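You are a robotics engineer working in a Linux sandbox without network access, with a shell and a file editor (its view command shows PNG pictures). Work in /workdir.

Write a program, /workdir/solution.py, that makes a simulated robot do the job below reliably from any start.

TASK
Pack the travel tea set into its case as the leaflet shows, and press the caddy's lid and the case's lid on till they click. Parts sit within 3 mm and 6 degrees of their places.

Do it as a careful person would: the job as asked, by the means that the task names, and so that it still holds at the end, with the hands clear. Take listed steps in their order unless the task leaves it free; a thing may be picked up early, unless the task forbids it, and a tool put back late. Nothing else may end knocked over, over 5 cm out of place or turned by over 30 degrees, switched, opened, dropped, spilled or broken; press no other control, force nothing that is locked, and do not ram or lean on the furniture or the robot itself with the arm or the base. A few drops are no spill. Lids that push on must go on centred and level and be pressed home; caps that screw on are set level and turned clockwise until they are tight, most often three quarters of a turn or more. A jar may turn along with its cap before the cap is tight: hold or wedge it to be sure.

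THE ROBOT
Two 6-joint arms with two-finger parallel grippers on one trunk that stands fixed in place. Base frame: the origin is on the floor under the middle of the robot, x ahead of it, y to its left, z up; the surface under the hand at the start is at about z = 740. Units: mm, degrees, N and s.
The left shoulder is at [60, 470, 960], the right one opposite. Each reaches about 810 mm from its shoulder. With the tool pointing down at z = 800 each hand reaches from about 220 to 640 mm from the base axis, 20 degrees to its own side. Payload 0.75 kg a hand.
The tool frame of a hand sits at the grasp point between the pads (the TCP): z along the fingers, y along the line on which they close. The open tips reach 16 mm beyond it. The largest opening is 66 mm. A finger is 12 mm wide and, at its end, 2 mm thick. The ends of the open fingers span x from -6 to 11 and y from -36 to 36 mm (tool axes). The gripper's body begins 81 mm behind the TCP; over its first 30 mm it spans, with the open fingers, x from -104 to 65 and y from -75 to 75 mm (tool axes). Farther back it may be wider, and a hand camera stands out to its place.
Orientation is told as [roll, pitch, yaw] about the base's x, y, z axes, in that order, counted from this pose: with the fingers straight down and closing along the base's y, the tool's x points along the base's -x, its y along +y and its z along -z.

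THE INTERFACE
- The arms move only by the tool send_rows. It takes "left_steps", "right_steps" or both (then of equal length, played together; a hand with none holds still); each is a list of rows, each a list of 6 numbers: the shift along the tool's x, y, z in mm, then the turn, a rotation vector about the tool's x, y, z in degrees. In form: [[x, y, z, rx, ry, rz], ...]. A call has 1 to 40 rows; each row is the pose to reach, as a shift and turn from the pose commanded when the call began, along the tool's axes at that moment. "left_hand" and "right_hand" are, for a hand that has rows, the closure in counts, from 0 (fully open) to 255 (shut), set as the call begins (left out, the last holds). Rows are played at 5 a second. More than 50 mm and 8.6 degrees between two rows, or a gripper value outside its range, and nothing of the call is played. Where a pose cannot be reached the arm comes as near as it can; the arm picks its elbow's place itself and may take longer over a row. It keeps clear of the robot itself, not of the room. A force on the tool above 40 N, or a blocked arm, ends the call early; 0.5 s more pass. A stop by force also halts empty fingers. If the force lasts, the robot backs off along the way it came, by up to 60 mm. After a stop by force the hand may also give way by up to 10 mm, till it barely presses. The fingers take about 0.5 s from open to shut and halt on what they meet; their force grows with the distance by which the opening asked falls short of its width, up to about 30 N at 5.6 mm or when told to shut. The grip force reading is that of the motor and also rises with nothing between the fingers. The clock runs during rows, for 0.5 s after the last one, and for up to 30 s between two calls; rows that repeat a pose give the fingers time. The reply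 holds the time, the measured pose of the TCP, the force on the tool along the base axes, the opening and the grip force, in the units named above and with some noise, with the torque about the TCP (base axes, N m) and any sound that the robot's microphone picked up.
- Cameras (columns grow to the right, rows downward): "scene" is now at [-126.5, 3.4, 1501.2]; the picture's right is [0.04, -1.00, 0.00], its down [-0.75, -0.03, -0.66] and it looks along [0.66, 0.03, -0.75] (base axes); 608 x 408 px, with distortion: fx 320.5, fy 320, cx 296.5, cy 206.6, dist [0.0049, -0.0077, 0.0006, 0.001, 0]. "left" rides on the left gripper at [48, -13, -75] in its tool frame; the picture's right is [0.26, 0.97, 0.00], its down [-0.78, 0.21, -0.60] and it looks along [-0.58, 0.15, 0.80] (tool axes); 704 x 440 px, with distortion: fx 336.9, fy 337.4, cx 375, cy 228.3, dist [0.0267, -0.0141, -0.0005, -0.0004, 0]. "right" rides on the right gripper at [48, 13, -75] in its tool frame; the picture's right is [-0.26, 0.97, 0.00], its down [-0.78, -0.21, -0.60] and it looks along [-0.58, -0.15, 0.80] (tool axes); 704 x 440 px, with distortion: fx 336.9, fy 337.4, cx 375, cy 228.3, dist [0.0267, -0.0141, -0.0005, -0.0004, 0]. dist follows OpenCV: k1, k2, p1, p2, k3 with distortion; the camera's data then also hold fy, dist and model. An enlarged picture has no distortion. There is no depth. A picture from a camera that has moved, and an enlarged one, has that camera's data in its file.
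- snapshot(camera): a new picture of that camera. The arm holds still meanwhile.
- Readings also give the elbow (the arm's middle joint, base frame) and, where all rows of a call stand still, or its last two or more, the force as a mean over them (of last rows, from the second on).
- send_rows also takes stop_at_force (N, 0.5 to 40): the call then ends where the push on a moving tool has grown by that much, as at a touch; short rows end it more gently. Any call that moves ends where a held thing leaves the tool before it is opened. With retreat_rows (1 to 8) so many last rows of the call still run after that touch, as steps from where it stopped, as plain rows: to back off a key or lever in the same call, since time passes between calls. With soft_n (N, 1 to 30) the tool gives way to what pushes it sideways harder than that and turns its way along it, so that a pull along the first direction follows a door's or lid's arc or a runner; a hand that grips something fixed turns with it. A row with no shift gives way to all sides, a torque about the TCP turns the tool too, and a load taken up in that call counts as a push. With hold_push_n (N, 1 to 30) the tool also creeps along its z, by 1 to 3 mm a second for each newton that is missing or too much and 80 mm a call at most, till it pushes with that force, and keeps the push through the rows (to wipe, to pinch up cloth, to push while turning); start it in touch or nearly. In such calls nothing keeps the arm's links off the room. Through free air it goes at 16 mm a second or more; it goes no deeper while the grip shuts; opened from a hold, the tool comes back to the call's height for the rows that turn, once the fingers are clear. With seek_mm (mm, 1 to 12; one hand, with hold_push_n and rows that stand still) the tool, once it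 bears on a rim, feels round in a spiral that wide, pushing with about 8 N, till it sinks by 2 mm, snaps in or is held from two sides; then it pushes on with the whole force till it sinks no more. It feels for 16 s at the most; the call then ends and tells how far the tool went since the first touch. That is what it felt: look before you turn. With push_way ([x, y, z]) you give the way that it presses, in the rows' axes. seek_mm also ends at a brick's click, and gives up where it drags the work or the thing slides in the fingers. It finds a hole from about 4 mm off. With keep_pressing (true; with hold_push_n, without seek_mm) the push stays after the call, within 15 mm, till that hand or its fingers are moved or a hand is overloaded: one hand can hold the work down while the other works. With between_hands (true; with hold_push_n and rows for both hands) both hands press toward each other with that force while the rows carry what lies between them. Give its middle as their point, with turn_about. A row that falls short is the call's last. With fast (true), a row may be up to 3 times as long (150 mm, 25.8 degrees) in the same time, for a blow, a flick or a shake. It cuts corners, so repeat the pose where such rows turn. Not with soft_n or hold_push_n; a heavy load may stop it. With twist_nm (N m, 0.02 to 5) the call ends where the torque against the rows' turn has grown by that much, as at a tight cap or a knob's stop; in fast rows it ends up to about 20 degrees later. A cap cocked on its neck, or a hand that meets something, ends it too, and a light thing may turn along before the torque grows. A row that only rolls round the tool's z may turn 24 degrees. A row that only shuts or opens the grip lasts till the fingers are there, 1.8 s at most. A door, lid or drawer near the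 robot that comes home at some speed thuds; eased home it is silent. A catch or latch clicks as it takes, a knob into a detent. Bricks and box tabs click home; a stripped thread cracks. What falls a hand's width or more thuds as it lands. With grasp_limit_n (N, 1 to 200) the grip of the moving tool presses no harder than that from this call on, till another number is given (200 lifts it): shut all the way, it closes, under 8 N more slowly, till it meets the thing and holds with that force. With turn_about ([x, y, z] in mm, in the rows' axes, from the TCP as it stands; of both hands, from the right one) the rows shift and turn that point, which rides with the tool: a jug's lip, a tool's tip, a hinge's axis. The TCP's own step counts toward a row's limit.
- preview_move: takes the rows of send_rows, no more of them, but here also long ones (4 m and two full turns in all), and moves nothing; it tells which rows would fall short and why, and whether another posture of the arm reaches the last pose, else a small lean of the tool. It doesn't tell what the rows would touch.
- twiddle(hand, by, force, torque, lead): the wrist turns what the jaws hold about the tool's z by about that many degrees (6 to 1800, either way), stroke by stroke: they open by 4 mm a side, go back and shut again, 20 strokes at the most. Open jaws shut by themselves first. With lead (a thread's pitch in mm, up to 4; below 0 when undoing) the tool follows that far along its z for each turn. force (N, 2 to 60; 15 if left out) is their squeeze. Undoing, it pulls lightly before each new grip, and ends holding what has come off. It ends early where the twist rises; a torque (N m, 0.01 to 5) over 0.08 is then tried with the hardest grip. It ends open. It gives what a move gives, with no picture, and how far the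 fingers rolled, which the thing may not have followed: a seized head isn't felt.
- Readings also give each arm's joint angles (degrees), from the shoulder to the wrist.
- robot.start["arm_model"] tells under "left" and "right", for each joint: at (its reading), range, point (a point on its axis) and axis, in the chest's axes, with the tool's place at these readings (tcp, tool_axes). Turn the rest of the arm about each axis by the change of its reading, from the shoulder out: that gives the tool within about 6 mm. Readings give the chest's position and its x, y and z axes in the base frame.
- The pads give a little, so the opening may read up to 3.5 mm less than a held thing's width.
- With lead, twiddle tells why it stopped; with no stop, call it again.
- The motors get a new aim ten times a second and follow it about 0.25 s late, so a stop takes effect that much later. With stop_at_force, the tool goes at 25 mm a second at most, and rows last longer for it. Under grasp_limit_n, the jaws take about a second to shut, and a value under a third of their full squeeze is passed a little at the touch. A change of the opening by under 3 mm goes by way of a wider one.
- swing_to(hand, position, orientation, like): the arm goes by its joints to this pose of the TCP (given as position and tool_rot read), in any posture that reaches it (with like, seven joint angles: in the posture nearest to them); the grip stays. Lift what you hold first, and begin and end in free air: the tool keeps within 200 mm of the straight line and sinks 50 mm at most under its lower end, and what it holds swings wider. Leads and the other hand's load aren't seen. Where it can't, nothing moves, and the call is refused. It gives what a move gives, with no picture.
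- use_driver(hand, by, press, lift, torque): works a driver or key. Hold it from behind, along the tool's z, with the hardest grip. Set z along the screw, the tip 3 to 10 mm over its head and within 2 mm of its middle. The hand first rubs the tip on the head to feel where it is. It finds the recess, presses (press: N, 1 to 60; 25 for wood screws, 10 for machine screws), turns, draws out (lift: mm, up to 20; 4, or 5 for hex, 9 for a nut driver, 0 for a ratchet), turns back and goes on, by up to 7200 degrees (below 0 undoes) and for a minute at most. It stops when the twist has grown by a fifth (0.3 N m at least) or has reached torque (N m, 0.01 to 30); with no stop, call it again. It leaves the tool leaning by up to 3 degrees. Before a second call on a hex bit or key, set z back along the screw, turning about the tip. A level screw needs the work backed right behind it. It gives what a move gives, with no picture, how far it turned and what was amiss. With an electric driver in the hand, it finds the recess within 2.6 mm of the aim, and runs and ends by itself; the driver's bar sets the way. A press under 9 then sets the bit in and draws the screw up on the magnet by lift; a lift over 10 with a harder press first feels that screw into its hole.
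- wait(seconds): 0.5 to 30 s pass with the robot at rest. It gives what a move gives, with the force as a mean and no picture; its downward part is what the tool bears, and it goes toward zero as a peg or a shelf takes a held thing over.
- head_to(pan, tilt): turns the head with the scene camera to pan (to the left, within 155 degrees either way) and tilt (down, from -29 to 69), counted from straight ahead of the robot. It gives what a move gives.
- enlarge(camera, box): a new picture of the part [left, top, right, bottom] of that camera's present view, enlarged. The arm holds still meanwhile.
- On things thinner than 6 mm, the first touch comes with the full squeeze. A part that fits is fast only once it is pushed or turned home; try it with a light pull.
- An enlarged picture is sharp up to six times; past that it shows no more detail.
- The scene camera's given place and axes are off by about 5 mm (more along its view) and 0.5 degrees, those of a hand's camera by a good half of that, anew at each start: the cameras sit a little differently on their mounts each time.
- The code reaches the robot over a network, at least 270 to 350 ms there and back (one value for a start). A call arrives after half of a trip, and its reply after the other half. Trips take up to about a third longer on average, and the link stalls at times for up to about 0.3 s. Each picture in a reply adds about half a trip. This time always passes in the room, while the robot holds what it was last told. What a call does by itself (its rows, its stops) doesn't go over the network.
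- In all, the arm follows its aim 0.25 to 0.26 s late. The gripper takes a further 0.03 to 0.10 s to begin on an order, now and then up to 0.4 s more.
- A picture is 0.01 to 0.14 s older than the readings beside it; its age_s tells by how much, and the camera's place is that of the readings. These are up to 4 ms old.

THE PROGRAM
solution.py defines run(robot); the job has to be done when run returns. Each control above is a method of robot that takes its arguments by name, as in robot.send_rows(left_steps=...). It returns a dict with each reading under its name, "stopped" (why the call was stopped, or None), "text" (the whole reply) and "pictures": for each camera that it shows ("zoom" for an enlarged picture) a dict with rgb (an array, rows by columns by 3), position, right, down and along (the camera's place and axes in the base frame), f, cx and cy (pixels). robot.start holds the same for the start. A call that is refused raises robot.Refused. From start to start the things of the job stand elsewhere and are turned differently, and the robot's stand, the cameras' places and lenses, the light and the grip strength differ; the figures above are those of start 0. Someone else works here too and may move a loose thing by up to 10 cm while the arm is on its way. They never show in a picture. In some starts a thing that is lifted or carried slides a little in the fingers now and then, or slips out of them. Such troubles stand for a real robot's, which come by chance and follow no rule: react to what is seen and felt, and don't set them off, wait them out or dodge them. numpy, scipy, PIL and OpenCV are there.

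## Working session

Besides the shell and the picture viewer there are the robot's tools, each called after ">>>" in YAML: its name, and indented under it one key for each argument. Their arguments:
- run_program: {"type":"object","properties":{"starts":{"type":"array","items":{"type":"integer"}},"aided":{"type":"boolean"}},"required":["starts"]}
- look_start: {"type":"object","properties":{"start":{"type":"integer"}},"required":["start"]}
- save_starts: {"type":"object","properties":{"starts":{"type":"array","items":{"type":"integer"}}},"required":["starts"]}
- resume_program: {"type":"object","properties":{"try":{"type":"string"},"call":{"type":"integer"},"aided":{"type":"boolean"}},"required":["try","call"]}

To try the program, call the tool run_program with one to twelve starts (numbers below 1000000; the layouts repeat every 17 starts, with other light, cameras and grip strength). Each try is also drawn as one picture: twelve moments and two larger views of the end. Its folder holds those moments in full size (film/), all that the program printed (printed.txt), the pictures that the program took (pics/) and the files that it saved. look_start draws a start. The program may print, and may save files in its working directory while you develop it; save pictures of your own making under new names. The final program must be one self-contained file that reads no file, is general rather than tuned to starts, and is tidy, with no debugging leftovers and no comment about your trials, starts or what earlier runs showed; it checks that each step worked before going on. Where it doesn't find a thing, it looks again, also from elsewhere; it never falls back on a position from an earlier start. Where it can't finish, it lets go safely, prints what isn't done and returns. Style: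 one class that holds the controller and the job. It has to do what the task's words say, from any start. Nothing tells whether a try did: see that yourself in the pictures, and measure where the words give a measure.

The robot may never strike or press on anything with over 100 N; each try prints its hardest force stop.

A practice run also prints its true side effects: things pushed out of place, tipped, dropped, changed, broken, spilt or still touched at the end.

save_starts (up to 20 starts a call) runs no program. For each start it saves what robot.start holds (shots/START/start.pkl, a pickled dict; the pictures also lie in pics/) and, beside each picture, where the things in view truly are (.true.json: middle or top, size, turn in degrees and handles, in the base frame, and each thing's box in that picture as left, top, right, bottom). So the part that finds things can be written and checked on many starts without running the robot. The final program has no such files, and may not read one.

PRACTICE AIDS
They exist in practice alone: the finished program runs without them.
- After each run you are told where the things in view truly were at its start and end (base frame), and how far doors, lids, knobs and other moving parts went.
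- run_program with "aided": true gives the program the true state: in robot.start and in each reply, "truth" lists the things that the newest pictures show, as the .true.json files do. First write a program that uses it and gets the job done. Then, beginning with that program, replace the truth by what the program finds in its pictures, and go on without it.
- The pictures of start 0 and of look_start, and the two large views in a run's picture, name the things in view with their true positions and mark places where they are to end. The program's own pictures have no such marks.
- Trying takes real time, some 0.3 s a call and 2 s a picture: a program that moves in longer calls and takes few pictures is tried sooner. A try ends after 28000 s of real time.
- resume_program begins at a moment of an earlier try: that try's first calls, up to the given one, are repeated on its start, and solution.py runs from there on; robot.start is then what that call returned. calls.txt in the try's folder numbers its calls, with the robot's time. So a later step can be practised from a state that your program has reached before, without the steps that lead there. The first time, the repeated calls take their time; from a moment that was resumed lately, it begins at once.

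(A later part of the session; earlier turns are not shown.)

```bash
cd /workdir && cat p5_world.py; cat devwrap.py; cat lg.sh rs.py fs.py cl.py res.py build.sh
```

```text
# ---------------------------------------------------------------- what is where

class Belief:
    """A Kalman filter over all that is known only roughly: arms, cameras and things."""

    def __init__(self):
        self.members, self.covariance = [], np.zeros((0, 0))

    def enrol(self, member, doubt):
        first = len(self.covariance)
        self.members.append(member)
        self.covariance = block_diag(self.covariance, doubt)
        return slice(first, len(self.covariance))

    def doubt(self, slopes):
        return slopes @ self.covariance @ slopes.T

    def learn(self, slopes, information, pull):
        """Takes in a measured twist; pull is the information times what was measured."""
        gain = self.covariance @ slopes.T @ np.linalg.inv(np.eye(len(slopes)) + information @ self.doubt(slopes))
        change = gain @ pull
        self.covariance -= gain @ information @ slopes @ self.covariance
        self.covariance = (self.covariance + self.covariance.T) / 2
        for member in self.members:
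            member.correct(change[member.slots])


class Frame:
    """A pose in the belief, which rides on a parent or stands in the base frame."""

    def __init__(self, belief, local, doubt, parent=None):
        self.belief, self.local, self.parent = belief, local, parent
        self.slots = belief.enrol(self, doubt)

    @property
    def pose(self):
        return self.parent.pose @ self.local if self.parent else self.local

    @property
    def place(self):
        return self.pose[:3, 3]

    def correct(self, change):
        self.local = nudged(self.local, change)

    def slopes(self):
        """How the pose, as a twist, depends on the belief's unknowns."""
        outer = self.parent.pose[:3, :3] if self.parent else np.eye(3)
        result = np.zeros((6, len(self.belief.covariance)))
        result[:, self.slots] = both(outer)
        return result + lever(outer @ self.local[:3, 3]) @ self.parent.slopes() if self.parent else result

    def seen_from(self, other):
        """The pose in another's frame, and its slopes."""
        if other is None:
            return self.pose, self.slopes()
        outer, inner = other.pose, self.pose
        return inverse(outer) @ inner, both(outer).T @ (self.slopes() - lever(inner[:3, 3] - outer[:3, 3]) @ other.slopes())

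    def ride_on(self, parent):
        self.local, slopes = self.seen_from(parent)
        self.parent = parent
        change = np.eye(len(self.belief.covariance))
        change[self.slots] = slopes
        self.belief.covariance = change @ self.belief.covariance @ change.T

    def loosen(self, doubt):
        self.belief.covariance[self.slots, self.slots] += doubt

    def reset(self, local, doubt, parent=None):
        self.local, self.parent = local, parent
        self.belief.covariance[self.slots] = self.belief.covariance[:, self.slots] = 0
        self.loosen(doubt)


NOWHERE = pose((-5000, 0, 0))


class Thing(Frame):
    """A part of the set. It has no parent while it stands on the table, and lies far off till it is found."""

    def __init__(self, belief, kind):
        super().__init__(belief, NOWHERE, spread(1, 1))
        self.kind, self.shape = kind, SHAPES[kind]
        self.lost, self.snapped = True, False
        self.misses = 0   # how often it came to rest too far from its place

    @property
    def top(self):
        return self.place[2] + self.shape.height

    def drift(self):
        """How far it may have moved between two looks: as a rule, and by mishap."""
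        if self.parent is None:
            return doubt_on_table(0.7, 0.4), doubt_on_table(6, 3)
        if isinstance(self.parent, Thing):
            return spread(0.1, 0.1), spread((3, 3, 4), (7, 7, 2))
        about_tips = lever(self.local[:3, 3])
        return spread(0.7, 1.5), about_tips @ spread((3, 0.7, 4), (2, 8, 2)) @ about_tips.T

    def distance(self, points):
        return self.shape.distance(apply(inverse(upright(*self.place, yaw_of(self.pose))), points))

    def room(self, points):
        """The least distance from these points to the thing's side or top."""
        return np.maximum(self.distance(points), points[:, 2] - self.top).min()


# ---------------------------------------------------------------- arms

DOWN = np.diag([-1.0, 1.0, -1.0])   # the tool's axes with the fingers straight down


class Arm:
    """An arm's geometry, the error of its readings, and the friction of its joints."""
    UPPER, FOREARM, HAND = np.array([60.0, 0, 300]), 300.0, 199.7
    FLANGE = np.array([[0, 0, 1], [0, 1, 0], [-1, 0, 0]], float)
    TIPS = pose((4, 0, 16))   # the frame that is steered, the "tool", lies between the fingertips
    STRETCH = 596             # the farthest that the wrist goes from the shoulder
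    STIFFNESS = np.array([0.75, 4.6, 4.0, 0.18, 0.65, 0.18])   # N m a degree
    LOWEST, HIGHEST = np.array([-100, -60, 28, -90, 15, -155]), np.array([100, 69, 165, 90, 120, 155])

    def __init__(self, belief, side, start):
        self.belief, self.side = belief, side
        self.sign = 1 if side == 'left' else -1
        self.shoulder = np.array([60.0, 470 * self.sign, 960])
        self.senses = np.array([-self.sign, 1, 1, -self.sign, 1, -self.sign])
        self.errors = np.zeros(15)   # of the joints' zeros, their sag under weight, the shoulder's place
        self.slots = belief.enrol(self, np.diag(np.r_[[2.0] * 6, 0.01, 1, 2, 0.01, 6, 0.01, [3] * 3] ** 2))
        self.tool = Frame(belief, self.TIPS, spread(3, 2), self)
        self.told_mount = inverse(self.reading(start)) @ Picture(start['pictures'][side]).camera
        self.camera = Frame(belief, inverse(self.TIPS) @ self.told_mount, spread(3, 0.35), self.tool)
        self.commanded = self.reading(start)
        self.joints = self.solve(self.commanded)
        self.opening = start[side + '_gripper_width']
        self.load = self.grip = self.origin = None   # what it holds, how, and where that stood
        self.borne = 0.0               # the weight that hangs on the tool

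    def reading(self, reply):
        turn = Rotation.from_euler('xyz', reply[self.side + '_tool_rot'], degrees=True)
        return pose(reply[self.side + '_position'], turn.as_matrix() @ DOWN)

    def note(self, reply):
        """Takes in the readings of a reply; the pose and the joints are each rounded, so both are used."""
        joints = np.delete(reply[self.side + '_joint angles'], 2)
        tool, turning = self.turning(joints)
        weighted = turning.T / [0.08, 0.08, 0.08, 0.04, 0.04, 0.04] / 0.06
        self.joints = joints + np.linalg.solve(weighted @ turning + np.eye(6) / 0.04 ** 2, weighted @ gap(tool, self.reading(reply)))
        self.opening = reply[self.side + '_gripper_width']

    def chain(self, joints):
        """The tool's pose at these joint angles, and a point on and the axis of each joint."""
        angles = joints * self.senses
        waist = rot(Z * angles[0])
        upper = waist @ rot(Y * angles[1])
        fore = upper @ rot(Y * (angles[2] - 90))
        rolled = fore @ rot(X * angles[3])
        bent = rolled @ rot(Y * angles[4])
        elbow = self.shoulder + upper @ self.UPPER
        wrist = elbow + fore[:, 0] * self.FOREARM
        axes = np.array([Z, waist[:, 1], waist[:, 1], fore[:, 0], rolled[:, 1], bent[:, 0]]) * self.senses[:, None]
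        return (pose(wrist + bent[:, 0] * self.HAND, bent @ rot(X * angles[5]) @ self.FLANGE),
                np.array([self.shoulder, self.shoulder, elbow, wrist, wrist, wrist]), axes)

    def turning(self, joints):
        """The pose at these joint angles, and its twist for a degree of each."""
        tool, points, axes = self.chain(joints)
        return tool, np.c_[np.cross(axes, tool[:3, 3] - points) * RAD, axes].T

    def solve(self, tool):
        """The joint angles for a pose of the tool; out of reach, the arm is stretched toward it."""
        wrist = tool[:3, 3] - self.HAND * tool[:3, 2] - self.shoulder
        upper, crook = norm(self.UPPER), np.arctan2(self.UPPER[0], self.UPPER[2])
        bend = np.arccos(np.clip((wrist @ wrist - upper ** 2 - self.FOREARM ** 2) / (2 * upper * self.FOREARM), -1, 1))
        rise = np.arctan2(wrist[2], norm(wrist[:2])) + np.arctan2(self.FOREARM * np.sin(bend), upper + self.FOREARM * np.cos(bend))
        first = np.array([np.arctan2(wrist[1], wrist[0]), np.pi / 2 - crook - rise, bend + crook]) / RAD
        rest = (rot(Z * first[0]) @ rot(Y * (first[1] + first[2] - 90))).T @ tool[:3, :3] @ self.FLANGE.T
        last = [np.arctan2(rest[1, 0], -rest[2, 0]), np.arccos(np.clip(rest[0, 0], -1, 1)), np.arctan2(rest[0, 1], rest[0, 2])]
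        return np.r_[first, np.array(last) / RAD] * self.senses

    def weight(self, joints):
        """How hard the arm's weight turns each joint, about 1 at the stretched shoulder."""
        tool, points, axes = self.chain(joints)
        elbow, wrist = points[2:4]
        masses = [(0.4 * self.shoulder + 0.6 * elbow, 1.0, 2), ((elbow + wrist) / 2, 0.9, 3), (wrist + 90 * tool[:3, 2], 1.0, 6)]
        return -sum(mass * np.cross(axes, spot - points)[:, 2] * (np.arange(6) < borne) for spot, mass, borne in masses) / 1000

    def true_joints(self, joints):
        return joints + self.errors[:6] + self.errors[6:12] * self.weight(joints)

    @property
    def pose(self):
        return shifted(self.chain(self.true_joints(self.joints))[0], self.errors[12:])

    def slopes(self):
        turning = self.turning(self.true_joints(self.joints))[1]
        result = np.zeros((6, len(self.belief.covariance)))
        result[:, self.slots] = np.c_[turning, turning * self.weight(self.joints), np.eye(6, 3)]
        return result

    def correct(self, change):
        self.errors += change

    def joints_for(self, tool):
        """What the joints read when the tool truly stands at this pose."""
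        joints = self.solve(self.flange_for(tool)) - self.errors[:6]
        return joints - self.errors[6:12] * self.weight(joints)

    def flange_for(self, tool):
        return shifted(tool @ inverse(self.tool.local), -self.errors[12:])

    def stretch(self, tool):
        return norm(apply(self.flange_for(tool), -Z * self.HAND) - self.shoulder)

    def eased(self, tool):
        """The pose, leaning toward the shoulder as far as it takes to reach it."""
        axis = unit(np.cross(Z, self.shoulder - tool[:3, 3]))
        for _ in range(25):
            excess = max(self.stretch(tool) - self.STRETCH, 3 * min(self.joints_for(tool)[1] - self.HIGHEST[1], 2))
            if excess < 0:
                break
            tool = nudged(tool, np.r_[0, 0, 0, axis * min(excess / 3.5 + 0.02, 3)])
        return tool

    def skew(self, tool):
        return norm(gap(tool, self.eased(tool))[3:])

    def reaches(self, tool):
        joints = self.joints_for(tool)
        return self.stretch(tool) < self.STRETCH and np.all((joints > self.LOWEST) & (joints < self.HIGHEST))

    def between(self, start, goal, count):
        """Poses along a straight line, on which the wrist rolls the way that its range allows."""
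        def parts(tool):
            axis = np.cross(tool[:3, 2], Z)
            tilt = unit(axis) * np.arcsin(min(norm(axis), 1)) / RAD
            ahead = np.arctan2(*(tool[:3, 3] - self.shoulder)[1::-1]) / RAD
            return np.r_[tool[:3, 3], tilt, ahead + wrapped(yaw_of(rot(-tilt) @ tool[:3, :3] @ DOWN) - ahead)]
        first, last = parts(start), parts(goal)
        count = max(count, int(norm(last[3:] - first[3:]) / 6.5) + 1)
        return [pose(row[:3], rot(row[3:6]) @ rot(Z * row[6]) @ DOWN) for row in np.linspace(first, last, count + 1)[1:]]

    def order_for(self, joints, ways, force=(0, 0, 0)):
        """The pose to command so that the joints, moving these ways (-1 to 1), rest here under a force."""
        load = abs(self.weight(joints)[1])
        tool, turning = self.turning(joints)
        torques = force @ (lever(tool[:3, :3] @ self.TIPS[:3, 3]) @ turning)[:3] / RAD / 1000
        sag = np.array([0, 0.15 + 1.45 * load, 0.28, 0, 0.12, 0]) + torques / self.STIFFNESS
        friction = np.array([0.16, 0.62 + 0.68 * load, 0.33, 0.08, 0.19, 0.14])
        return self.chain(joints - sag + ways * friction)[0]


# ---- development wrapper
import pickle, traceback, builtins
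_print=builtins.print
NAMES={'fitted travel case':'case','glass pitcher':'pitcher','travel teapot':'teapot','china strainer':'strainer','travel teapot lid':'teapot lid','travel cup':'cup','pocket caddy':'caddy','clay persimmon':'persimmon','bamboo leaf scoop':'scoop','pocket caddy lid':'caddy lid','travel case lid':'case lid'}
np.set_printoptions(suppress=True,linewidth=200,precision=1)
class Proxy:
    def __init__(s,robot): s.r=robot; s.start=robot.start; s.Refused=robot.Refused; s.n=0; s.t=0; s.truth=robot.start.get('truth',[]); s.owner=None; s.calls=[]
    def __getattr__(s,name):
        def f(**k):
            s.n+=1; r=getattr(s.r,name)(**k); s.t=r.get('time',s.t); s.last=r
            s.calls.append((s.n,name,k,{a:b for a,b in r.items() if a not in('pictures',)},[(a.commanded,a.load and a.load.kind,0) for a in s.owner.arms]))
            if r.get('pictures'): s.truth=r.get('truth',[])
            if r.get('heard'): s.owner.report('  HEARD',r['heard'])
            for a in r:
                if 'reach' in a: s.owner.report('  SHORT',r[a])
            if r.get('stopped'): s.owner.report('  STOPPED',r['stopped'])
            return r
        return f
class Dev(Packer):
    def __init__(s,robot):
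        p=Proxy(robot); p.owner=s; s.f=open('log.txt','w'); s.log=[]; s.notes=[]; super().__init__(p)
    def report(s,*a):
        if s.robot.t: _print(f'[{s.robot.n} {s.robot.t:.0f}s]',*a,file=s.f,flush=True)
        if not a[0].startswith((' ','packed')): _print(f'[{s.robot.n}]',str(' '.join(map(str,a)))[:70])
    def say(s,*a):
        t=' '.join(a)
        s.report('packed: '+t[11:].split(':')[0] if t.startswith('Packed') else t.replace('Setback','setback').replace('Giving','giving'))
        if t.startswith('Giving'): traceback.print_exc(file=s.f)
    def sits(s,part,step,above=0.):
        s.report('  sits',part.kind,gap(s.seat(step),part.pose)[:3],round(tilt_of(part.pose),1)); return super().sits(part,step,above)
    def lower(s,arm,tool,heights,speed):
        lag=super().lower(arm,tool,heights,speed); h=arm.tool.place[2]-tool[2,3]-lag; s.report('  lower',round(h,1),gap(shifted(tool,Z*h),arm.tool.pose)); return lag
    def press(s,arm,tool,force):
        super().press(arm,tool,force); s.report('  press',force,gap(tool,arm.tool.pose),s.robot.last[arm.side+'_wrist_force'])
    def match(s,picture,camera,frame,shape,least=0.,**k):
        fits=[]; exp=frame.seen_from(camera)[0]
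        def fit(*a): fits.append(Picture.fit(picture,*a)); return fits[-1]
        picture.fit=fit
        try: return super().match(picture,camera,frame,shape,least,**k)
        finally:
            del picture.fit; s.last_fit=fits[0]
            if len(fits)>1 and fits[1] and fits[1].score>max(fits[0].score if fits[0] else 0,least)+.09:
                s.last_fit=fits[1]; s.report('  MOVED',gap(exp,fits[1].frame),fits[0] and round(fits[0].score,2),round(fits[1].score,2))
    def err(s,thing):
        mid=apply(thing.pose,Z*thing.shape.height/2); c=[t for t in s.robot.truth if NAMES.get(t['name'])==thing.kind]
        if not c: return ''
        t=min(c,key=lambda t:norm(mid-t['centre'])); return f"{mid-t['centre']} t{tilt_of(thing.pose):.0f}/{t['tilt']}".replace('  ',' ')
    def measure(s,picture,camera,thing,*a,**k):
        before=thing.pose; cam=camera.pose; ok=super().measure(picture,camera,thing,*a,**k); f=s.last_fit
        s.log.append(dict(n=s.robot.n,kind=thing.kind,before=before,cam=cam,fit=f and f.frame,score=f and f.score,screens=[(t.kind,t.pose) for t in s.things if t is not thing and not t.lost]))
        s.notes.append(f"{thing.kind} {f.score:.2f}/{f.seen} {s.err(thing)}" if f else f'{thing.kind} none'); return ok
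    def flush(s,tag): s.report('   ',tag,' | '.join(s.notes)); s.notes=[]
    def inspect(s,arm,*a,**k):
        try: return super().inspect(arm,*a,**k)
        finally: s.flush('see')
    def identify(s,view,camera):
        super().identify(view,camera); n=len(s.notes); s.notes=s.notes[:2]; s.flush(f'identify {n} lost {[t.kind for t in s.things if t.lost]}')
    def grasp(s,part,plan):
        if plan: s.report('  grasp',part.kind,part.place[:2].round(),plan.arm.side,'lean',plan.lean,'cost',round(plan.cost))
        super().grasp(part,plan); s.report('   width',plan.arm.opening)
    skip=-1
    def persist(s,action,*a,**k):
        i=LEAFLET.index(a[0]) if a else -1
        if i<s.skip and action!=s.clear_hands: return
        if action==s.pack:
            for t in s.things: t.shape=None
            s.dump(i)
            for t in s.things: t.shape=SHAPES[t.kind]
        return super().persist(action,*a,**k)
    def dump(s,i):
        class P(pickle.Pickler):
            def persistent_id(p,o): return o.__name__ if isinstance(o,type) and globals().get(o.__name__) is o and o.__name__ in('Belief','Frame','Thing','Arm','Grip') else None
        with open(f'state_{i}_{s.robot.n}.pkl','wb') as f: P(f,protocol=2).dump((i,s.robot.n,{k:v for k,v in s.__dict__.items() if k not in('robot','f','log','notes','last_fit')}))
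    def restore(s,blob):
        import io,base64,zlib
        class U(pickle.Unpickler):
            def persistent_load(u,n): return globals()[n]
        s.skip,s.robot.n,d=U(io.BytesIO(zlib.decompress(base64.b64decode(blob)))).load(); k=s.skip; s.__dict__.update(d); s.skip=k
        for t in s.things: t.shape=SHAPES[t.kind]
    def pack(s,step):
        if step.kind=='case lid' and s.robot.truth and not hasattr(s,'told'):
            s.told=1; out=[]
            for a in s.arms: s.park(a)
            s.robot.snapshot(camera='scene'); c=[t for t in s.robot.truth if NAMES.get(t['name'])=='case'][0]; B=inverse(upright(*c['centre'][:2],740,c['yaw']))
            for t in s.robot.truth:
                k=NAMES.get(t['name'])
                if k and 'case' not in k:
                    p=apply(B,t['centre'])-Z*SHAPES[k].height/2; off=min((p-[*PLACES[x.place],x.foot] for x in LEAFLET if x.kind==k),key=norm); out.append(f"{k} {off[0]:.0f},{off[1]:.0f},{off[2]:.0f}"+(f" TILT{t['tilt']}" if t['tilt']>2 else ''))
            s.report('  TRUE',' | '.join(out))
        super().pack(step)
def run(robot):
    if 'STATE' in globals(): robot.start.setdefault('pictures',{}); robot.start['pictures']={**{k:START_PIC for k in('left','right')},**robot.start['pictures']}
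    d=Dev(robot); globals()['print']=d.say
    if 'STATE' in globals(): d.restore(STATE)
    try: d.run()
    except Exception: traceback.print_exc(file=d.f); raise
    finally: d.report('  end'); pickle.dump(d.log,open('log.pkl','wb')); pickle.dump(d.robot.calls,open('calls.pkl','wb'))
START_PIC=dict(rgb=np.zeros((8,8,3),np.uint8),f=1,cx=0,cy=0,right=X,down=Y,along=Z,position=Z)
awk -v a=$2 -v b=$3 '{n=substr($1,2)+0; if(n>=a&&n<=b)print}' /workdir/runs/$1/log.txt | cut -c1-${4:-170}
# python3 rs.py RUNPREFIX : retries and notable events for each try
import sys,glob,re
for f in sorted(glob.glob(f'/workdir/runs/{sys.argv[1]}*/log.txt')):
    out=[]; n=0; kind=None
    for l in open(f):
        c=re.match(r'\[(\d+)',l); c=c and c[1]
        if ' grasp ' in l: n=0; kind=re.search(r'grasp (.*?) \[',l)[1]
        if ' sits ' in l:
            n+=1
            if n==3: out.append(f'{c}:RETRY {kind}')
        if 'MOVED' in l:
            v=[float(x) for x in re.search(r'MOVED \[(.*?)\]',l)[1].split()]; out.append(f'{c}:mv {kind} {sum(x*x for x in v[:3])**.5:.0f}mm {sum(x*x for x in v[3:])**.5:.0f}d')
        if 'setback' in l: out.append(f'{c}:SB')
        if 'Traceback' in l or 'giving' in l: out.append('FAILED')
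    print(f.split('/')[-2][4:],' | '.join(out))
# python3 fs.py RUNPREFIX : the last 'sits' of each part, and the TRUE line
import sys,glob,re
for f in sorted(glob.glob(f'/workdir/runs/{sys.argv[1]}*/log.txt')):
    out=[]; last=None; true=''
    for l in open(f):
        if ' sits ' in l: last=[float(x) for x in re.search(r'\[([-\d. ]*)\] ([\d.]+)$',l).expand(r'\1 \2').split()]
        if 'packed:' in l and last: out.append(f"{last[0]:.1f},{last[1]:.1f}"+(f"t{last[3]:.0f}" if last[3]>2.5 else ''))
        if 'TRUE' in l: true=re.sub(r'[a-z ]+ (-?\d+,-?\d+),\S+',r'\1',l.split('TRUE')[1]).replace('-0','0').replace('|','').strip()
    print(f.split('/')[-2][9:],' '.join(out))
    if true: print('    T',true)
# python3 cl.py RUN a b : calls with readings
import sys,pickle,numpy as np
np.set_printoptions(suppress=True,precision=1,linewidth=200)
C=pickle.load(open(f'/workdir/runs/{sys.argv[1]}/calls.pkl','rb'))
for n,name,k,r,arms in C:
    if int(sys.argv[2])<=n<=int(sys.argv[3]):
        if name=='send_rows':
            s='left' if 'left_steps' in k else 'right'; R=np.array(k[s+'_steps'])
            print(n,s[0],len(R),'last',R[-1],k.get(s+'_hand',''),'pos',r[s+'_position'],'rot',r[s+'_tool_rot'],'F',r[s+'_wrist_force'],'w',r[s+'_gripper_width'],(r['stopped'] or '')[:40])
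        else: print(n,name,k.get('camera',k.get('hand','')),*[(t['centre'],t['tilt']) for t in r.get('truth',[]) if len(sys.argv)>4 and t['name'].endswith(sys.argv[4])][:6])
import sys,glob,base64,zlib,os
# python3 res.py TRYDIR STEP [extra.py]: builds a dev solution that resumes at that step; prints the call to resume from
f=sorted(glob.glob(f'runs/{sys.argv[1]}/state_{sys.argv[2]}_*.pkl'))[0]
open('state.tmp','w').write((open(sys.argv[3]).read() if len(sys.argv)>3 else '')+'\nSTATE=%r\n'%base64.b64encode(zlib.compress(open(f,'rb').read())))
os.system('bash build.sh dev state.tmp'); print('resume',sys.argv[1],'call',f.split('_')[-1][:-4])
cd /workdir; cat p[0-9]_*.py > solution.py; if [ "$1" = dev ]; then cat devwrap.py $2 >> solution.py; fi; python3 -m py_compile solution.py && wc -l solution.py
```

```bash
cd /workdir && bash lg.sh 025_start55 660 945 190
```

```text
[665 1114s]   lower 0.0 [ 1.4  2.1  6.9  0.7 -0.3 -0.2]
[666 1115s]   press 4 [ 0.9  0.1 -0.5  0.1 -0.3 -0.1] [6.4, 9.1, 14.4]
[667 1115s]     see case 0.68/138 [5.4 2.9 0.4] t0/0 | case lid 0.64/154 [5. 1.5 0.2] t1/1 | case lid 0.51/158 [ 5.3 1.8 -0. ] t0/1
[668 1115s]   sits case lid [2.  1.8 6.8] 0.7
[670 1118s]     see case 0.62/138 [5.9 2.8 0.3] t0/0 | case lid 0.60/154 [5.5 2.6 0. ] t1/1 | case lid 0.57/156 [ 5.  1.4 -0. ] t1/1
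[676 1128s]   lower 0.0 [ 0.9  1.8  7.3  0.7 -0.3 -0.3]
[677 1130s]   press 4 [ 1.1 -0.3 -0.8  0.2 -0.1 -0.1] [2.4, 3.8, 11.3]
[678 1130s]     see case 0.68/138 [5.9 2.9 0.3] t0/0 | case lid 0.66/154 [ 4.9 1.4 -1.1] t1/1 | case lid 0.54/158 [ 5.2 2.3 -0.5] t0/1
[679 1130s]   sits case lid [2.1 1.3 6.5] 0.2
[681 1133s]     see case 0.59/138 [6.1 3. 0.3] t0/0 | case lid 0.59/154 [ 5.3 2.3 -0.3] t0/1 | case lid 0.59/156 [ 5.4 2.3 -0.1] t1/1
[686 1140s]   lower 0.0 [ 2.   2.2  8.2  0.8 -0.5 -0.3]
[687 1142s]   press 4 [ 1.2 -1.  -1.7  0.1 -0.1 -0.4] [4.1, 4.9, 12.0]
[688 1142s]     see case 0.67/138 [6. 3. 0.2] t0/0 | case lid 0.66/154 [5.4 2.3 0.2] t1/1 | case lid 0.51/159 [ 5.  2.3 -0.5] t0/1
[689 1142s]   sits case lid [3.8 1.2 6.7] 0.0
[691 1145s]     see case 0.66/117 [6.2 3. 0.1] t0/0 | case lid 0.61/154 [ 5.  2.3 -0.2] t0/1 | case lid 0.60/151 [ 5.2 1.6 -0.2] t1/1
[700 1159s]   lower 0.0 [ 2.4  2.5  8.4  0.7 -0.6 -0.2]
[701 1161s]   press 4 [ 0.7 -0.  -0.9  0.2 -0.1  0. ] [4.9, 4.8, 10.4]
[702 1161s]     see case 0.68/138 [6.2 3. 0.1] t0/0 | case lid 0.66/154 [ 5.2 1.6 -0. ] t1/1 | case lid 0.50/153 [ 6.9 2.2 -1.1] t0/1
[703 1161s]   sits case lid [2.7 2.3 6.3] 0.6
[705 1164s]     see case 0.66/100 [6.4 3.1 0. ] t0/0 | case lid 0.58/154 [ 6.4 3.1 -0.7] t1/1 | case lid 0.59/152 [ 4.5 1.9 -0.5] t1/1
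[713 1177s]   lower 0.0 [ 2.4  2.8  8.   0.8 -0.7 -0. ]
[714 1178s]   press 4 [ 0.6 -0.2 -0.5  0.1 -0.1 -0. ] [2.8, 4.1, 11.6]
[715 1178s]     see case 0.69/138 [6.4 3.1 0. ] t0/0 | case lid 0.71/154 [ 5.5 1.8 -0.7] t1/1 | case lid 0.56/151 [4.6 2.3 0.4] t0/0
[716 1178s]   sits case lid [3.5 3.5 8.2] 0.2
[718 1182s]     see case 0.66/138 [6.3 3. 0. ] t0/0 | case lid 0.63/154 [4.9 2.4 0.2] t0/0 | case lid 0.58/151 [ 4.9 1.6 -0.3] t1/1
[727 1196s]   lower 0.0 [ 2.5  2.7  8.7  0.8 -0.7 -0.1]
[728 1198s]   press 4 [ 1.1 -0.5 -1.8  0.2 -0.1 -0.3] [5.3, 5.5, 8.8]
[729 1198s]   MOVED [ 1.3 -1.  -2.5  1.7  0.3  1. ] 0.49 0.58
[729 1198s]     see case 0.68/138 [6.2 3. 0.1] t0/0 | case lid 0.73/154 [ 4.8 1.5 -0.6] t1/1 | case lid 0.58/150 [ 4.9 1.4 -0.2] t0/0
[730 1198s]   sits case lid [3.5 0.3 7.6] 0.2
[730 1198s] setback: the case lid does not go in.
[734 1211s]     see case 0.62/131 [6.2 3.1 0.1] t0/0 | case lid 0.60/154 [ 4.8 1.4 -0.3] t0/0 | case lid 0.57/151 [11.  5.6 1.1] t4/4
[735 1214s]   lower 46.0 [ 3.5 -1.8  7.3 -0.2 -1.6  0.1]
[735 1214s] setback: something stands where the case lid was to go.
[737 1216s]     see case lid 0.59/151 [10.4 5.2 1.1] t3/3
[740 1222s]   lower 10.0 [ 3.4 -2.1  5.1 -0.7 -0.9  0.2]
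[745 1229s]     see case lid 0.64/217 [ 8.6 5.6 -0.1] t0/0
[754 1235s]     identify 2 lost [] case 0.71/227 [ 5.3 2.8 -0. ] t0/0 | case lid 0.63/316 [ 7.9 5.3 -0.3] t0/0
[754 1235s]   grasp case lid [ 584. -188.] right lean 10 cost 19
[756 1243s]     see case lid 0.70/230 [ 7.9 5.5 -0.2] t0/0
[758 1246s]     see case lid 0.64/195 [ 8.  5.5 -0.3] t0/0
[763 1255s]    width 17.5
[765 1257s]     see case lid 0.58/158 [8.6 5.3 0.1] t0/0
[767 1264s]     see case 0.70/138 [ 5.6 2.8 -0.1] t0/0
[769 1270s]     see case lid 0.58/158 [4. 1.1 0.2] t1/2
[771 1273s]     see case lid 0.59/158 [ 4.4 1.3 -0.4] t1/1
[778 1284s]   lower 0.0 [ 1.9  3.   7.4  0.9 -0.3 -0.2]
[779 1286s]   press 4 [ 0.7 -0.1 -0.2  0.1 -0.2 -0.1] [5.0, 5.6, 12.8]
[780 1286s]     see case 0.69/138 [ 5.6 2.8 -0.1] t0/0 | case lid 0.67/154 [ 4.3 1.4 -0.4] t1/1 | case lid 0.50/158 [5. 2.5 0.4] t0/1
[781 1286s]   sits case lid [2.2 2.5 7.4] 0.4
[783 1289s]     see case 0.60/138 [ 5.7 3.1 -0.2] t0/0 | case lid 0.58/154 [5.1 2.5 0.3] t0/1 | case lid 0.58/160 [ 4.4 1.6 -0.3] t1/1
[788 1297s]   lower 0.0 [ 1.3  1.7  7.6  0.5 -0.3  0. ]
[789 1299s]   press 4 [ 1.1 -0.3 -1.2 -0.  -0.2 -0.3] [5.5, 6.8, 12.9]
[790 1299s]     see case 0.68/138 [ 5.7 3. -0.1] t0/0 | case lid 0.70/154 [ 4.2 1.6 -0.5] t1/1 | case lid 0.55/160 [ 5.1 2.2 -0.6] t0/1
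[791 1299s]   sits case lid [2.4 1.1 6.7] 0.0
[793 1302s]     see case 0.60/138 [ 5.7 3.1 -0.1] t0/0 | case lid 0.59/154 [ 5.1 2.3 -0.4] t0/1 | case lid 0.59/157 [ 3.9 2. -1. ] t1/1
[802 1316s]   lower 0.0 [ 2.5  3.1  8.8  1.  -0.5 -0.1]
[803 1318s]   press 4 [ 0.6 -0.5 -0.9  0.1  0.  -0.2] [3.0, 3.8, 11.8]
[804 1318s]     see case 0.68/138 [ 5.7 3.1 -0. ] t0/0 | case lid 0.67/154 [ 4.  1.9 -0.7] t1/1 | case lid 0.57/155 [ 4.4 1.8 -0.1] t0/0
[805 1318s]   sits case lid [4.5 2.7 7.9] 0.2
[807 1321s]     see case 0.67/136 [ 6.  3.2 -0.1] t0/0 | case lid 0.63/154 [ 5.4 1.8 -0.1] t0/0 | case lid 0.60/155 [ 4.9 1.6 -0.1] t0/0
[816 1335s]   lower 0.0 [ 1.6  2.5  8.8  0.8 -0.6 -0. ]
[817 1337s]   press 4 [ 0.9 -0.6 -1.2  0.   0.  -0.2] [4.9, 5.3, 8.6]
[818 1337s]     see case 0.68/138 [ 5.9 3.2 -0.1] t0/0 | case lid 0.70/154 [4.8 1.7 0.1] t0/0 | case lid 0.59/153 [ 5.3 2.1 -0.1] t1/1
[819 1337s]   sits case lid [0.8 0.8 7.1] 0.5
[821 1340s]     see case 0.61/138 [ 6.  3.2 -0.2] t0/0 | case lid 0.58/154 [ 5.1 2. -0.1] t1/1 | case lid 0.59/153 [ 4.3 2. -0.7] t0/0
[830 1354s]   lower 0.0 [ 1.7  2.3  9.   0.7 -0.6 -0.1]
[831 1355s]   press 4 [ 0.3 -0.5 -1.   0.   0.1 -0.2] [4.3, 4.5, 8.9]
[832 1355s]     see case 0.68/138 [ 5.8 3.1 -0.2] t0/0 | case lid 0.69/154 [ 4.5 2. -0.3] t0/0 | case lid 0.59/153 [5. 1.5 0. ] t0/0
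[833 1355s]   sits case lid [2.1 2.4 8.2] 0.1
[835 1359s]     see case 0.60/138 [ 6.  3.1 -0.3] t0/0 | case lid 0.61/154 [ 4.9 1.6 -0.1] t0/0 | case lid 0.59/153 [ 4.8 2.4 -0.1] t0/0
[842 1369s]   lower 0.0 [ 2.4  2.9  9.2  0.8 -0.7 -0. ]
[843 1369s]     see case 0.68/138 [ 5.9 3.1 -0.3] t0/0 | case lid 0.67/154 [5.1 2.4 0.2] t0/0 | case lid 0.56/154 [ 4.8 2.9 -0. ] t1/1
[844 1369s]   sits case lid [4.4 2.1 9.4] 0.9
[844 1369s] setback: the case lid does not go in.
[848 1383s]     see case 0.52/138 [ 5.2 2.7 -0.4] t0/0 | case lid 0.62/154 [4.9 2.7 0. ] t1/1 | case lid 0.58/154 [9.7 5.8 0.7] t1/1
[849 1386s]   lower 46.0 [ 3.7 -3.   7.8 -0.6 -1.   0.1]
[849 1386s] setback: something stands where the case lid was to go.
[851 1388s]     see case lid 0.57/153 [10.  6.6 0.7] t1/1
[852 1390s]   lower 46.0 [ 4.6 -2.2 10.3 -0.4 -1.3  0.1]
[852 1390s] setback: something stands where the case lid was to go.
[854 1392s]     see case lid 0.58/153 [10.  5.6 0.5] t1/1
[855 1395s]   lower 46.0 [ 4.4 -1.6 11.1 -0.3 -1.4 -0.1]
[855 1395s] setback: something stands where the case lid was to go.
[857 1397s]     see case lid 0.58/153 [9.8 5.9 0.4] t1/1
[858 1399s]   lower 46.0 [ 4.5 -2.7 11.  -0.6 -1.5 -0. ]
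[858 1399s] setback: something stands where the case lid was to go.
[860 1401s]     see case lid 0.57/152 [9.3 5.7 0.3] t1/1
[863 1408s]   lower 10.0 [ 3.5 -2.1  6.1 -0.6 -1.1  0.1]
[868 1414s]     see case lid 0.65/223 [ 7.6 6.3 -0.2] t0/0
[877 1420s]     identify 2 lost [] case 0.71/233 [ 4.9 3.2 -0.2] t0/0 | case lid 0.64/316 [ 7.5 6.1 -0.2] t0/0
[877 1420s]   grasp case lid [ 587. -191.] right lean 10 cost 19
[879 1430s]     see case lid 0.70/230 [ 7.4 6.1 -0.2] t0/0
[881 1433s]     see case lid 0.63/196 [ 7.8 6.4 -0.2] t0/0
[886 1442s]    width 17.1
[888 1444s]     see case lid 0.59/156 [ 8.2 6.4 -0.1] t1/1
[890 1450s]     see case 0.69/138 [ 5.2 3.3 -0.2] t0/0
[892 1456s]     see case lid 0.60/155 [ 5.  2.4 -0.4] t1/2
[894 1460s]     see case lid 0.60/155 [4.1 2.6 0. ] t1/1
[903 1474s]   lower 0.0 [ 1.8  2.1  7.7  0.8 -0.4 -0.2]
[904 1475s]   press 4 [ 0.4 -0.5 -1.1  0.  -0.  -0.2] [4.9, 7.4, 13.4]
[905 1475s]     see case 0.68/138 [ 5.2 3.2 -0.2] t0/0 | case lid 0.64/154 [4. 2.5 0.1] t1/1 | case lid 0.52/155 [ 4.4 2.5 -0.4] t0/1
[906 1475s]   sits case lid [1.8 1.2 6.8] 0.4
[908 1479s]     see case 0.60/138 [ 5.5 3.5 -0.3] t0/0 | case lid 0.58/154 [ 4.5 2.6 -0.5] t0/1 | case lid 0.57/154 [ 4.6 2.3 -0.4] t1/1
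[917 1492s]   lower 0.0 [ 1.7  2.8  8.4  0.9 -0.4 -0.3]
[918 1494s]   press 4 [ 1.1 -0.2 -0.8  0.1 -0.2  0.1] [0.8, 0.1, 8.6]
[919 1494s]     see case 0.67/138 [ 5.4 3.4 -0.3] t0/0 | case lid 0.70/154 [ 4.5 2.3 -0.3] t1/1 | case lid 0.54/157 [ 4.3 2.7 -1.2] t1/1
[920 1494s]   sits case lid [3.2 2.3 7.4] 0.3
[922 1497s]     see case 0.61/138 [ 5.5 3.4 -0.4] t0/0 | case lid 0.61/154 [ 4.4 2.8 -0.1] t0/1 | case lid 0.59/151 [ 4.1 2.3 -0.6] t1/0
[930 1510s]   lower 0.0 [ 1.6  1.5  8.4  0.7 -0.5 -0. ]
[931 1511s]   press 4 [ 1.2 -0.6 -1.2  0.1 -0.1 -0.1] [3.0, 3.3, 10.1]
[932 1511s]   MOVED [ 2.7 -1.1 -1.9  1.5  1.3  1.2] 0.5 0.59
[932 1511s]     see case 0.68/138 [ 5.5 3.3 -0.4] t0/0 | case lid 0.67/154 [ 4.1 2.3 -0.5] t1/0 | case lid 0.59/151 [ 4.4 1.8 -0.3] t1/1
[933 1511s]   sits case lid [2.1 0.3 7. ] 1.0
[935 1515s]     see case 0.65/138 [ 5.6 3.3 -0.4] t0/0 | case lid 0.59/154 [ 4.4 2.7 -0.5] t1/1 | case lid 0.58/150 [ 5.  2.2 -0.2] t1/1
[944 1528s]   lower 0.0 [ 1.5  2.   6.7  0.7 -0.6  0.1]
[945 1530s]   press 4 [-1.5 -2.1 -5.7 -0.6  0.4  0.1] [-0.2, -0.1, 8.4]
```

```bash
cd /workdir && bash lg.sh 025_start55 636 664 190; bash lg.sh 025_start55 946 990 190; python3 cl.py 025_start55 655 668 "case lid"; cat p3_models.py | grep -n -i -A12 "case" | head -70
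```

```text
[637 1062s]     see case 0.71/133 [5.2 2.5 0.4] t0/0 | persimmon 0.70/42 [5.7 1.8 0.4] t1/0
[637 1062s]   sits persimmon [ 0.3 -0.5 -0.1] 0.7
[637 1062s] packed: persimmon
[640 1068s]   TRUE pitcher -1,0,-0 | teapot 0,0,0 | strainer 0,0,0 | teapot lid 1,2,0 | cup 1,0,-0 | cup 1,-1,0 | cup 1,1,-0 | cup 2,1,-0 | cup 1,0,-0 | cup 2,0,0 | caddy -1,-1,0 | persimmon
[640 1068s]   grasp case lid [ 581. -184.] right lean 10 cost 17
[642 1072s]     see case lid 0.71/229 [ 8.  4.5 -0.1] t0/0
[644 1075s]     see case lid 0.65/198 [ 8.6 4.8 -0.1] t0/0
[648 1082s]    width 17.3
[650 1084s]     see case lid 0.59/157 [8.9 5.6 0.3] t1/1
[652 1091s]     see case 0.69/138 [5.3 2.8 0.3] t0/0
[654 1097s]     see case lid 0.60/157 [5.6 2.1 0.1] t1/1
[656 1100s]     see case lid 0.59/157 [5.4 1.4 0.1] t1/1
[946 1530s]     see case 0.67/138 [ 5.5 3.3 -0.4] t0/0 | case lid 0.63/154 [ 4.9 2.1 -0.2] t1/1 | case lid 0.58/149 [ 4.7 2.1 -0. ] t0/0
[947 1530s]   sits case lid [-0.9 -0.5  0.7] 0.4
[948 1533s]   HEARD snap
[951 1536s]     see case 0.61/109 [ 5.6 3.4 -0.3] t0/0 | case lid 0.63/154 [ 4.7 2.2 -0.6] t0/0 | case none | case lid 0.68/215 [ 3.6 1.5 -0.4] t0/0
[955 1546s]     see case lid 0.67/220 [ 4.3 2.1 -0.3] t0/0
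[958 1552s]   press 8 [ 0.  -0.1  0.  -0.2  0.1 -0. ] [5.6, -6.6, 18.8]
[959 1554s]   press 14 [-0.1 -0.   0.1 -0.5  0.5  0.1] [4.0, -1.8, 21.3]
[960 1556s]   press 19 [-0.  -0.   0.1 -0.7  0.6  0.1] [8.8, -8.9, 29.9]
[963 1559s]     see case none | case lid 0.69/218 [ 4.7 2.2 -0.3] t0/0
[963 1559s] packed: case lid
[965 1565s]   end
655 r 8 last [ 6.3 -0.5 59.6 -0.4  0.3 -0.1]  pos [370.7, 6.3, 876.5] rot [0.9, -5.8, 92.1] F [1.0, 0.8, -0.8] w 17.3 
656 snapshot right ([365.0, 15.0, 835.0], 1)
657 snapshot left ([365.0, 15.0, 835.0], 1)
658 r 4 last [ 0.6 -0.4  4.   0.1  0.1  0. ]  pos [370.9, 6.1, 871.8] rot [0.9, -5.6, 92.1] F [-0.1, -1.1, -1.9] w 17.3 
659 r 3 last [ 0.3 -0.8 -0.6  0.  -0.   0.1]  pos [370.3, 5.3, 872.5] rot [1.1, -5.4, 92.2] F [-0.8, -2.3, -0.5] w 17.3 
660 r 3 last [ 0.5 -0.3  1.8  0.   0.1  0. ]  pos [371.5, 5.9, 870.4] rot [0.9, -5.6, 92.3] F [2.8, 4.0, -0.5] w 17.3 
661 r 3 last [ 0.1  0.6  0.2 -0.1  0.1  0. ]  pos [370.8, 5.2, 869.8] rot [1.2, -5.4, 91.9] F [1.3, 1.0, -1.3] w 17.3 
662 r 3 last [ 0.  -0.2  0.5  0.   0.  -0.2]  pos [370.4, 5.0, 868.8] rot [1.3, -5.2, 92.3] F [-6.2, -8.8, -3.1] w 17.3 
663 r 3 last [ 0.6 -0.4  0.7  0.   0.   0.2]  pos [371.3, 5.8, 868.6] rot [1.1, -5.4, 92.2] F [1.1, 2.2, -1.1] w 17.3 
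664 r 3 last [ 0.6  0.4  0.1 -0.1  0.2 -0. ]  pos [371.4, 4.3, 867.9] rot [1.1, -5.1, 92.2] F [-5.5, -8.3, -3.2] w 17.3 
665 r 4 last [-1.2  0.2  7.2  0.1 -0.5 -0.1]  pos [372.2, 6.7, 864.8] rot [0.9, -5.9, 92.0] F [-4.1, -6.4, -0.5] w 17.3 
666 r 4 last [ 7.6  1.5 18.2 -1.   2.   0.2]  pos [373.0, 6.8, 864.2] rot [0.6, -6.0, 91.9] F [6.4, 9.1, 14.4] w 17.3 
667 snapshot right ([366.0, 15.0, 823.0], 1)
668 snapshot left ([366.0, 14.0, 823.0], 1)
8:    'case': Shell(
9-        [ring(r, FOAM_TOP, 1, centre=(x, y), count=round(1.5 * r)) for x, y, r, _ in WELLS.values()]
10-        + [rectangle(*SLOT[2:4], FOAM_TOP, 1, centre=SLOT[:2], corner=2),
11-           rectangle(105, 65, FOAM_TOP, -1, corner=7, pitch=5)],
12-        [rectangle(106.5, 66.5, 30, -1, corner=8, pitch=5), rectangle(109.7, 69.7, 0.3, corner=10, pitch=8)],
13-        30, FOAM_TOP, lambda p: in_block(p, 104, 64, FOAM_TOP - 1) | in_block(p, 109, 69, 29, 9), period=360),
14-    'pitcher': Round(
15-        [(0, 0), (34, 0), (36, 2), (36, 55), (33.5, 55), (33.5, 4), (0, 4)],
16-        [ring(35, 54, 0, 1.2), ring(35, 54, 0, -1.2)], clear=True),
17-    'teapot': Round(
18-        [(0, 0), (30, 0), (32.5, 3), (32.5, 36), (37, 36), (37, 46), (33.5, 46), (33.5, 39), (29.5, 39), (29.5, 4), (0, 4)],
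19-        [ring(36.4, 45.3, -1, 0.5), ring(33.4, 45.8, 1), ring(29.4, 38.8, 1)], [((32.5, 4), (32.5, 34))]),
20-    'strainer': Round(
--
42:    'case lid': Shell(
43-        [rectangle(109.7, 69.7, 68.6, corner=9, pitch=7), rectangle(110, 70, 0.3, corner=9, pitch=8),
44-         rectangle(43, 6.8, 90.2, 0, 2, corner=1, pitch=3)]
45-        + [rectangle(30.2, 10.2, 68.6, -1, centre=(0, y), corner=1, pitch=2.5) for y in (-42.1, 42.1)],
46-        [rectangle(109.7, 69.7, 0.3, corner=10, pitch=5), rectangle(109.7, 69.7, 68.6, corner=10, pitch=12)],
47-        68, 92, lambda p: in_block(p, 109, 69, 67.8, 9) | in_block(p, 44, 8, 91), period=180),
48-}
49-
50-# Spots on each thing that show from above, their shade against the table's, and how much it varies.
51-Colour = namedtuple('Colour', 'spots shade leeway')
52-COLOURS = {
53:    'case': Colour([(x, y, FOAM_TOP) for x, y in [(-100, -20), (-100, 58), (-60, -23), (-20, -15), (-20, 55), (-6, -58),
54-                                                  (42, 0), (42, 58), (44, -56), (98, -58), (100, 0)]],
55-                   (0.34, -0.35, 0.2), (0.07, 0.07, 0.25)),
56:    'case lid': Colour(list(product((-90, -65, 65, 90), (-45, 0, 45), [68])), (0.14, 0.16, -0.13), (0.06, 0.05, 0.25)),
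57-    'pitcher': Colour(circle(35, 54), (0.27, -0.29, 0), (0.12, 0.12, 0.4)),
58-    'teapot': Colour(circle(35, 46), (0.02, 0.01, 0.33), (0.05, 0.05, 0.2)),
59-    'strainer': Colour(circle(29, 30), (0.19, 0.09, 0.57), (0.06, 0.06, 0.22)),
60-    'teapot lid': Colour(circle(22, 10), (0.01, 0, 0.4), (0.05, 0.05, 0.2)),
61-    'cup': Colour(circle(16, 29), (0.18, 0.07, 0.2), (0.05, 0.05, 0.3)),
62-    'caddy': Colour(circle(10, 57), (0.66, -0.93, -1.35), (0.25, 0.3, 0.5)),
63-    'caddy lid': Colour(circle(12, 16), (0.27, -0.2, 0.25), (0.13, 0.3, 0.55)),
64-    'persimmon': Colour(circle(14, 20), (0.63, -0.33, -0.15), (0.17, 0.14, 0.3)),
65-    'scoop': Colour(list(product((-35, -15, 15, 35), (-6, 0, 6), [17])), (0.31, -0.22, -0.37), (0.09, 0.09, 0.35)),
66-}
67-
68-
```

```bash
cd /workdir && for f in runs/02[345]_start*/log.txt; do echo -n "$(basename $(dirname $f)) "; awk '/grasp case lid/{g=1} g&&/ lower /{printf "%s ", $0} g&&/ sits case lid/{printf "S"} END{print ""}' $f | sed -E 's/\[[0-9]+ [0-9]+s\] +lower //g' | cut -c1-200; done
```

```text
023_start19 13.5 [ 1.4 -0.   2.4 -0.1 -0.  -0. ] 4.5 [-0.6  1.1 -0.1  0.  -0.1  0.2] 13.5 [-0.2  0.8  5.7 -0.1 -0.2  0.1] 4.5 [-0.8  0.6 -0.2  0.1  0.2  0.1] 13.5 [ 1.1 -1.1  1.3 -0.  -0.1 -0. ] 4.5 [ 0.1 -0.  -0
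023_start21 0 [-0.2  0.2  2.3  0.1 -0.   0.1] SS
023_start22 0 [ 1.2  1.8  6.1  0.5 -0.4  0.2] S
023_start23 0 [ 0.6  0.6  3.9  0.2 -0.2  0.1] SS
023_start24 0 [-0.5  0.4  4.2  0.3  0.   0. ] S
023_start26 0 [ 0.7  1.8  3.6  0.3 -0.1  0. ] S
023_start27 0 [ 0.3  0.6  5.1  0.3 -0.1  0.2] S
023_start28 0 [ 0.7  1.7  5.5  0.6 -0.3  0.1] S
023_start29 0 [ 0.4  2.4  4.1  0.9 -0.3  0.2] SS
023_start30 0 [-0.1  1.6  3.2  0.5 -0.1 -0.1] S
023_start31 0 [ 0.2  0.1  2.   0.1 -0.2  0.1] SS
023_start32 0 [ 1.1  1.7  5.5  0.5 -0.3  0.1] S
024_start34 0.0 [ 1.3  1.3  5.8  0.3 -0.2 -0. ] S
024_start35 0.0 [ 0.5  1.4  5.3  0.6 -0.2 -0.1] S
024_start36 46 [ 2.6  0.5  3.6 -0.  -0.6  0.2] 28 [ 0.9  0.   3.2 -0.  -0.6  0.2] 10 [ 1.4 -0.6  3.7 -0.1 -0.4  0.1] 46 [-0.1  1.  -1.1  0.2  0.1 -0. ] 28 [ 0.1  1.1  0.7  0.3 -0.  -0.1] 10 [-0.3  1.4 -1.7  0.2  
024_start37 0.0 [ 0.5  2.8  8.4  0.6 -0.3  0.1] S
024_start38 0.0 [ 0.4  1.8  5.5  0.4 -0.2  0.1] S
024_start41 0.0 [-0.2  0.8  3.8  0.4 -0.   0.1] S
024_start42 0.0 [-0.8  2.   4.1  0.7  0.2  0. ] S
024_start44 0.0 [ 1.1  2.2  6.2  0.6 -0.3 -0. ] S0.0 [ 0.9  2.5  5.8  0.7 -0.4  0.3] S
024_start46 0.0 [-0.5  3.4  5.6  0.9 -0.3  0.1] S0.0 [ 0.7  3.6  8.2  1.1 -0.2  0. ] S0.0 [ 0.4  3.7  8.9  1.1 -0.3 -0.1] SS
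024_start47 0.0 [ 0.1  0.9  3.5  0.3  0.1 -0.2] S
024_start48 0.0 [ 0.9  2.2  5.6  0.6 -0.2  0.1] S
024_start50 0.0 [ 0.1  2.3  5.1  0.7 -0.1  0.2] S
025_start39 0.0 [ 0.8  1.6  6.2  0.4 -0.2  0.1] S
025_start40 0.0 [ 0.6  0.8  4.5  0.3 -0.2 -0. ] S
025_start43 0.0 [ 0.6  1.9  5.2  0.6 -0.1  0. ] S
025_start45 0.0 [ 1.5  2.5  6.5  0.8 -0.4  0.3] SS
025_start49 0.0 [ 0.   1.4  2.1  0.2 -0.1  0. ] SS
025_start51 0.0 [ 0.4  1.1  3.   0.3 -0.1  0. ] S
025_start52 0.0 [ 0.   2.5  6.   0.7 -0.2 -0. ] S0.0 [ 0.3  2.7  5.   0.8 -0.2 -0.1] S0.0 [ 1.1  4.2  6.3  0.8 -0.2 -0.1] S0.0 [ 1.   3.3  6.1  0.9 -0.2 -0.2] S
025_start53 10.0 [ 2.2  0.3  2.8  0.  -0.5  0.2] 10.0 [1.  1.8 1.  0.4 0.  0. ] 6.4 [-0.3 -1.  -0.9 -0.3  0.2 -0. ] 5.1 [-0.5  1.1  1.5  0.2  0.  -0.1] 5.0 [-0.2  0.7 -0.4  0.1 -0.1 -0. ] 5.7 [-0.7  1.4 -0.8  0.2
025_start54 0.0 [ 0.8  2.6  5.7  0.8 -0.2  0.1] S
025_start55 0.0 [ 1.4  2.1  6.9  0.7 -0.3 -0.2] S0.0 [ 0.9  1.8  7.3  0.7 -0.3 -0.3] S0.0 [ 2.   2.2  8.2  0.8 -0.5 -0.3] S0.0 [ 2.4  2.5  8.4  0.7 -0.6 -0.2] S0.0 [ 2.4  2.8  8.   0.8 -0.7 -0. ] S0.0 [ 2.5  2.7 
025_start64 0.0 [-0.   1.9  3.4  0.3  0.  -0. ] S
025_start65 0.0 [ 0.2  0.8  3.8  0.4 -0.1 -0.1] S
```

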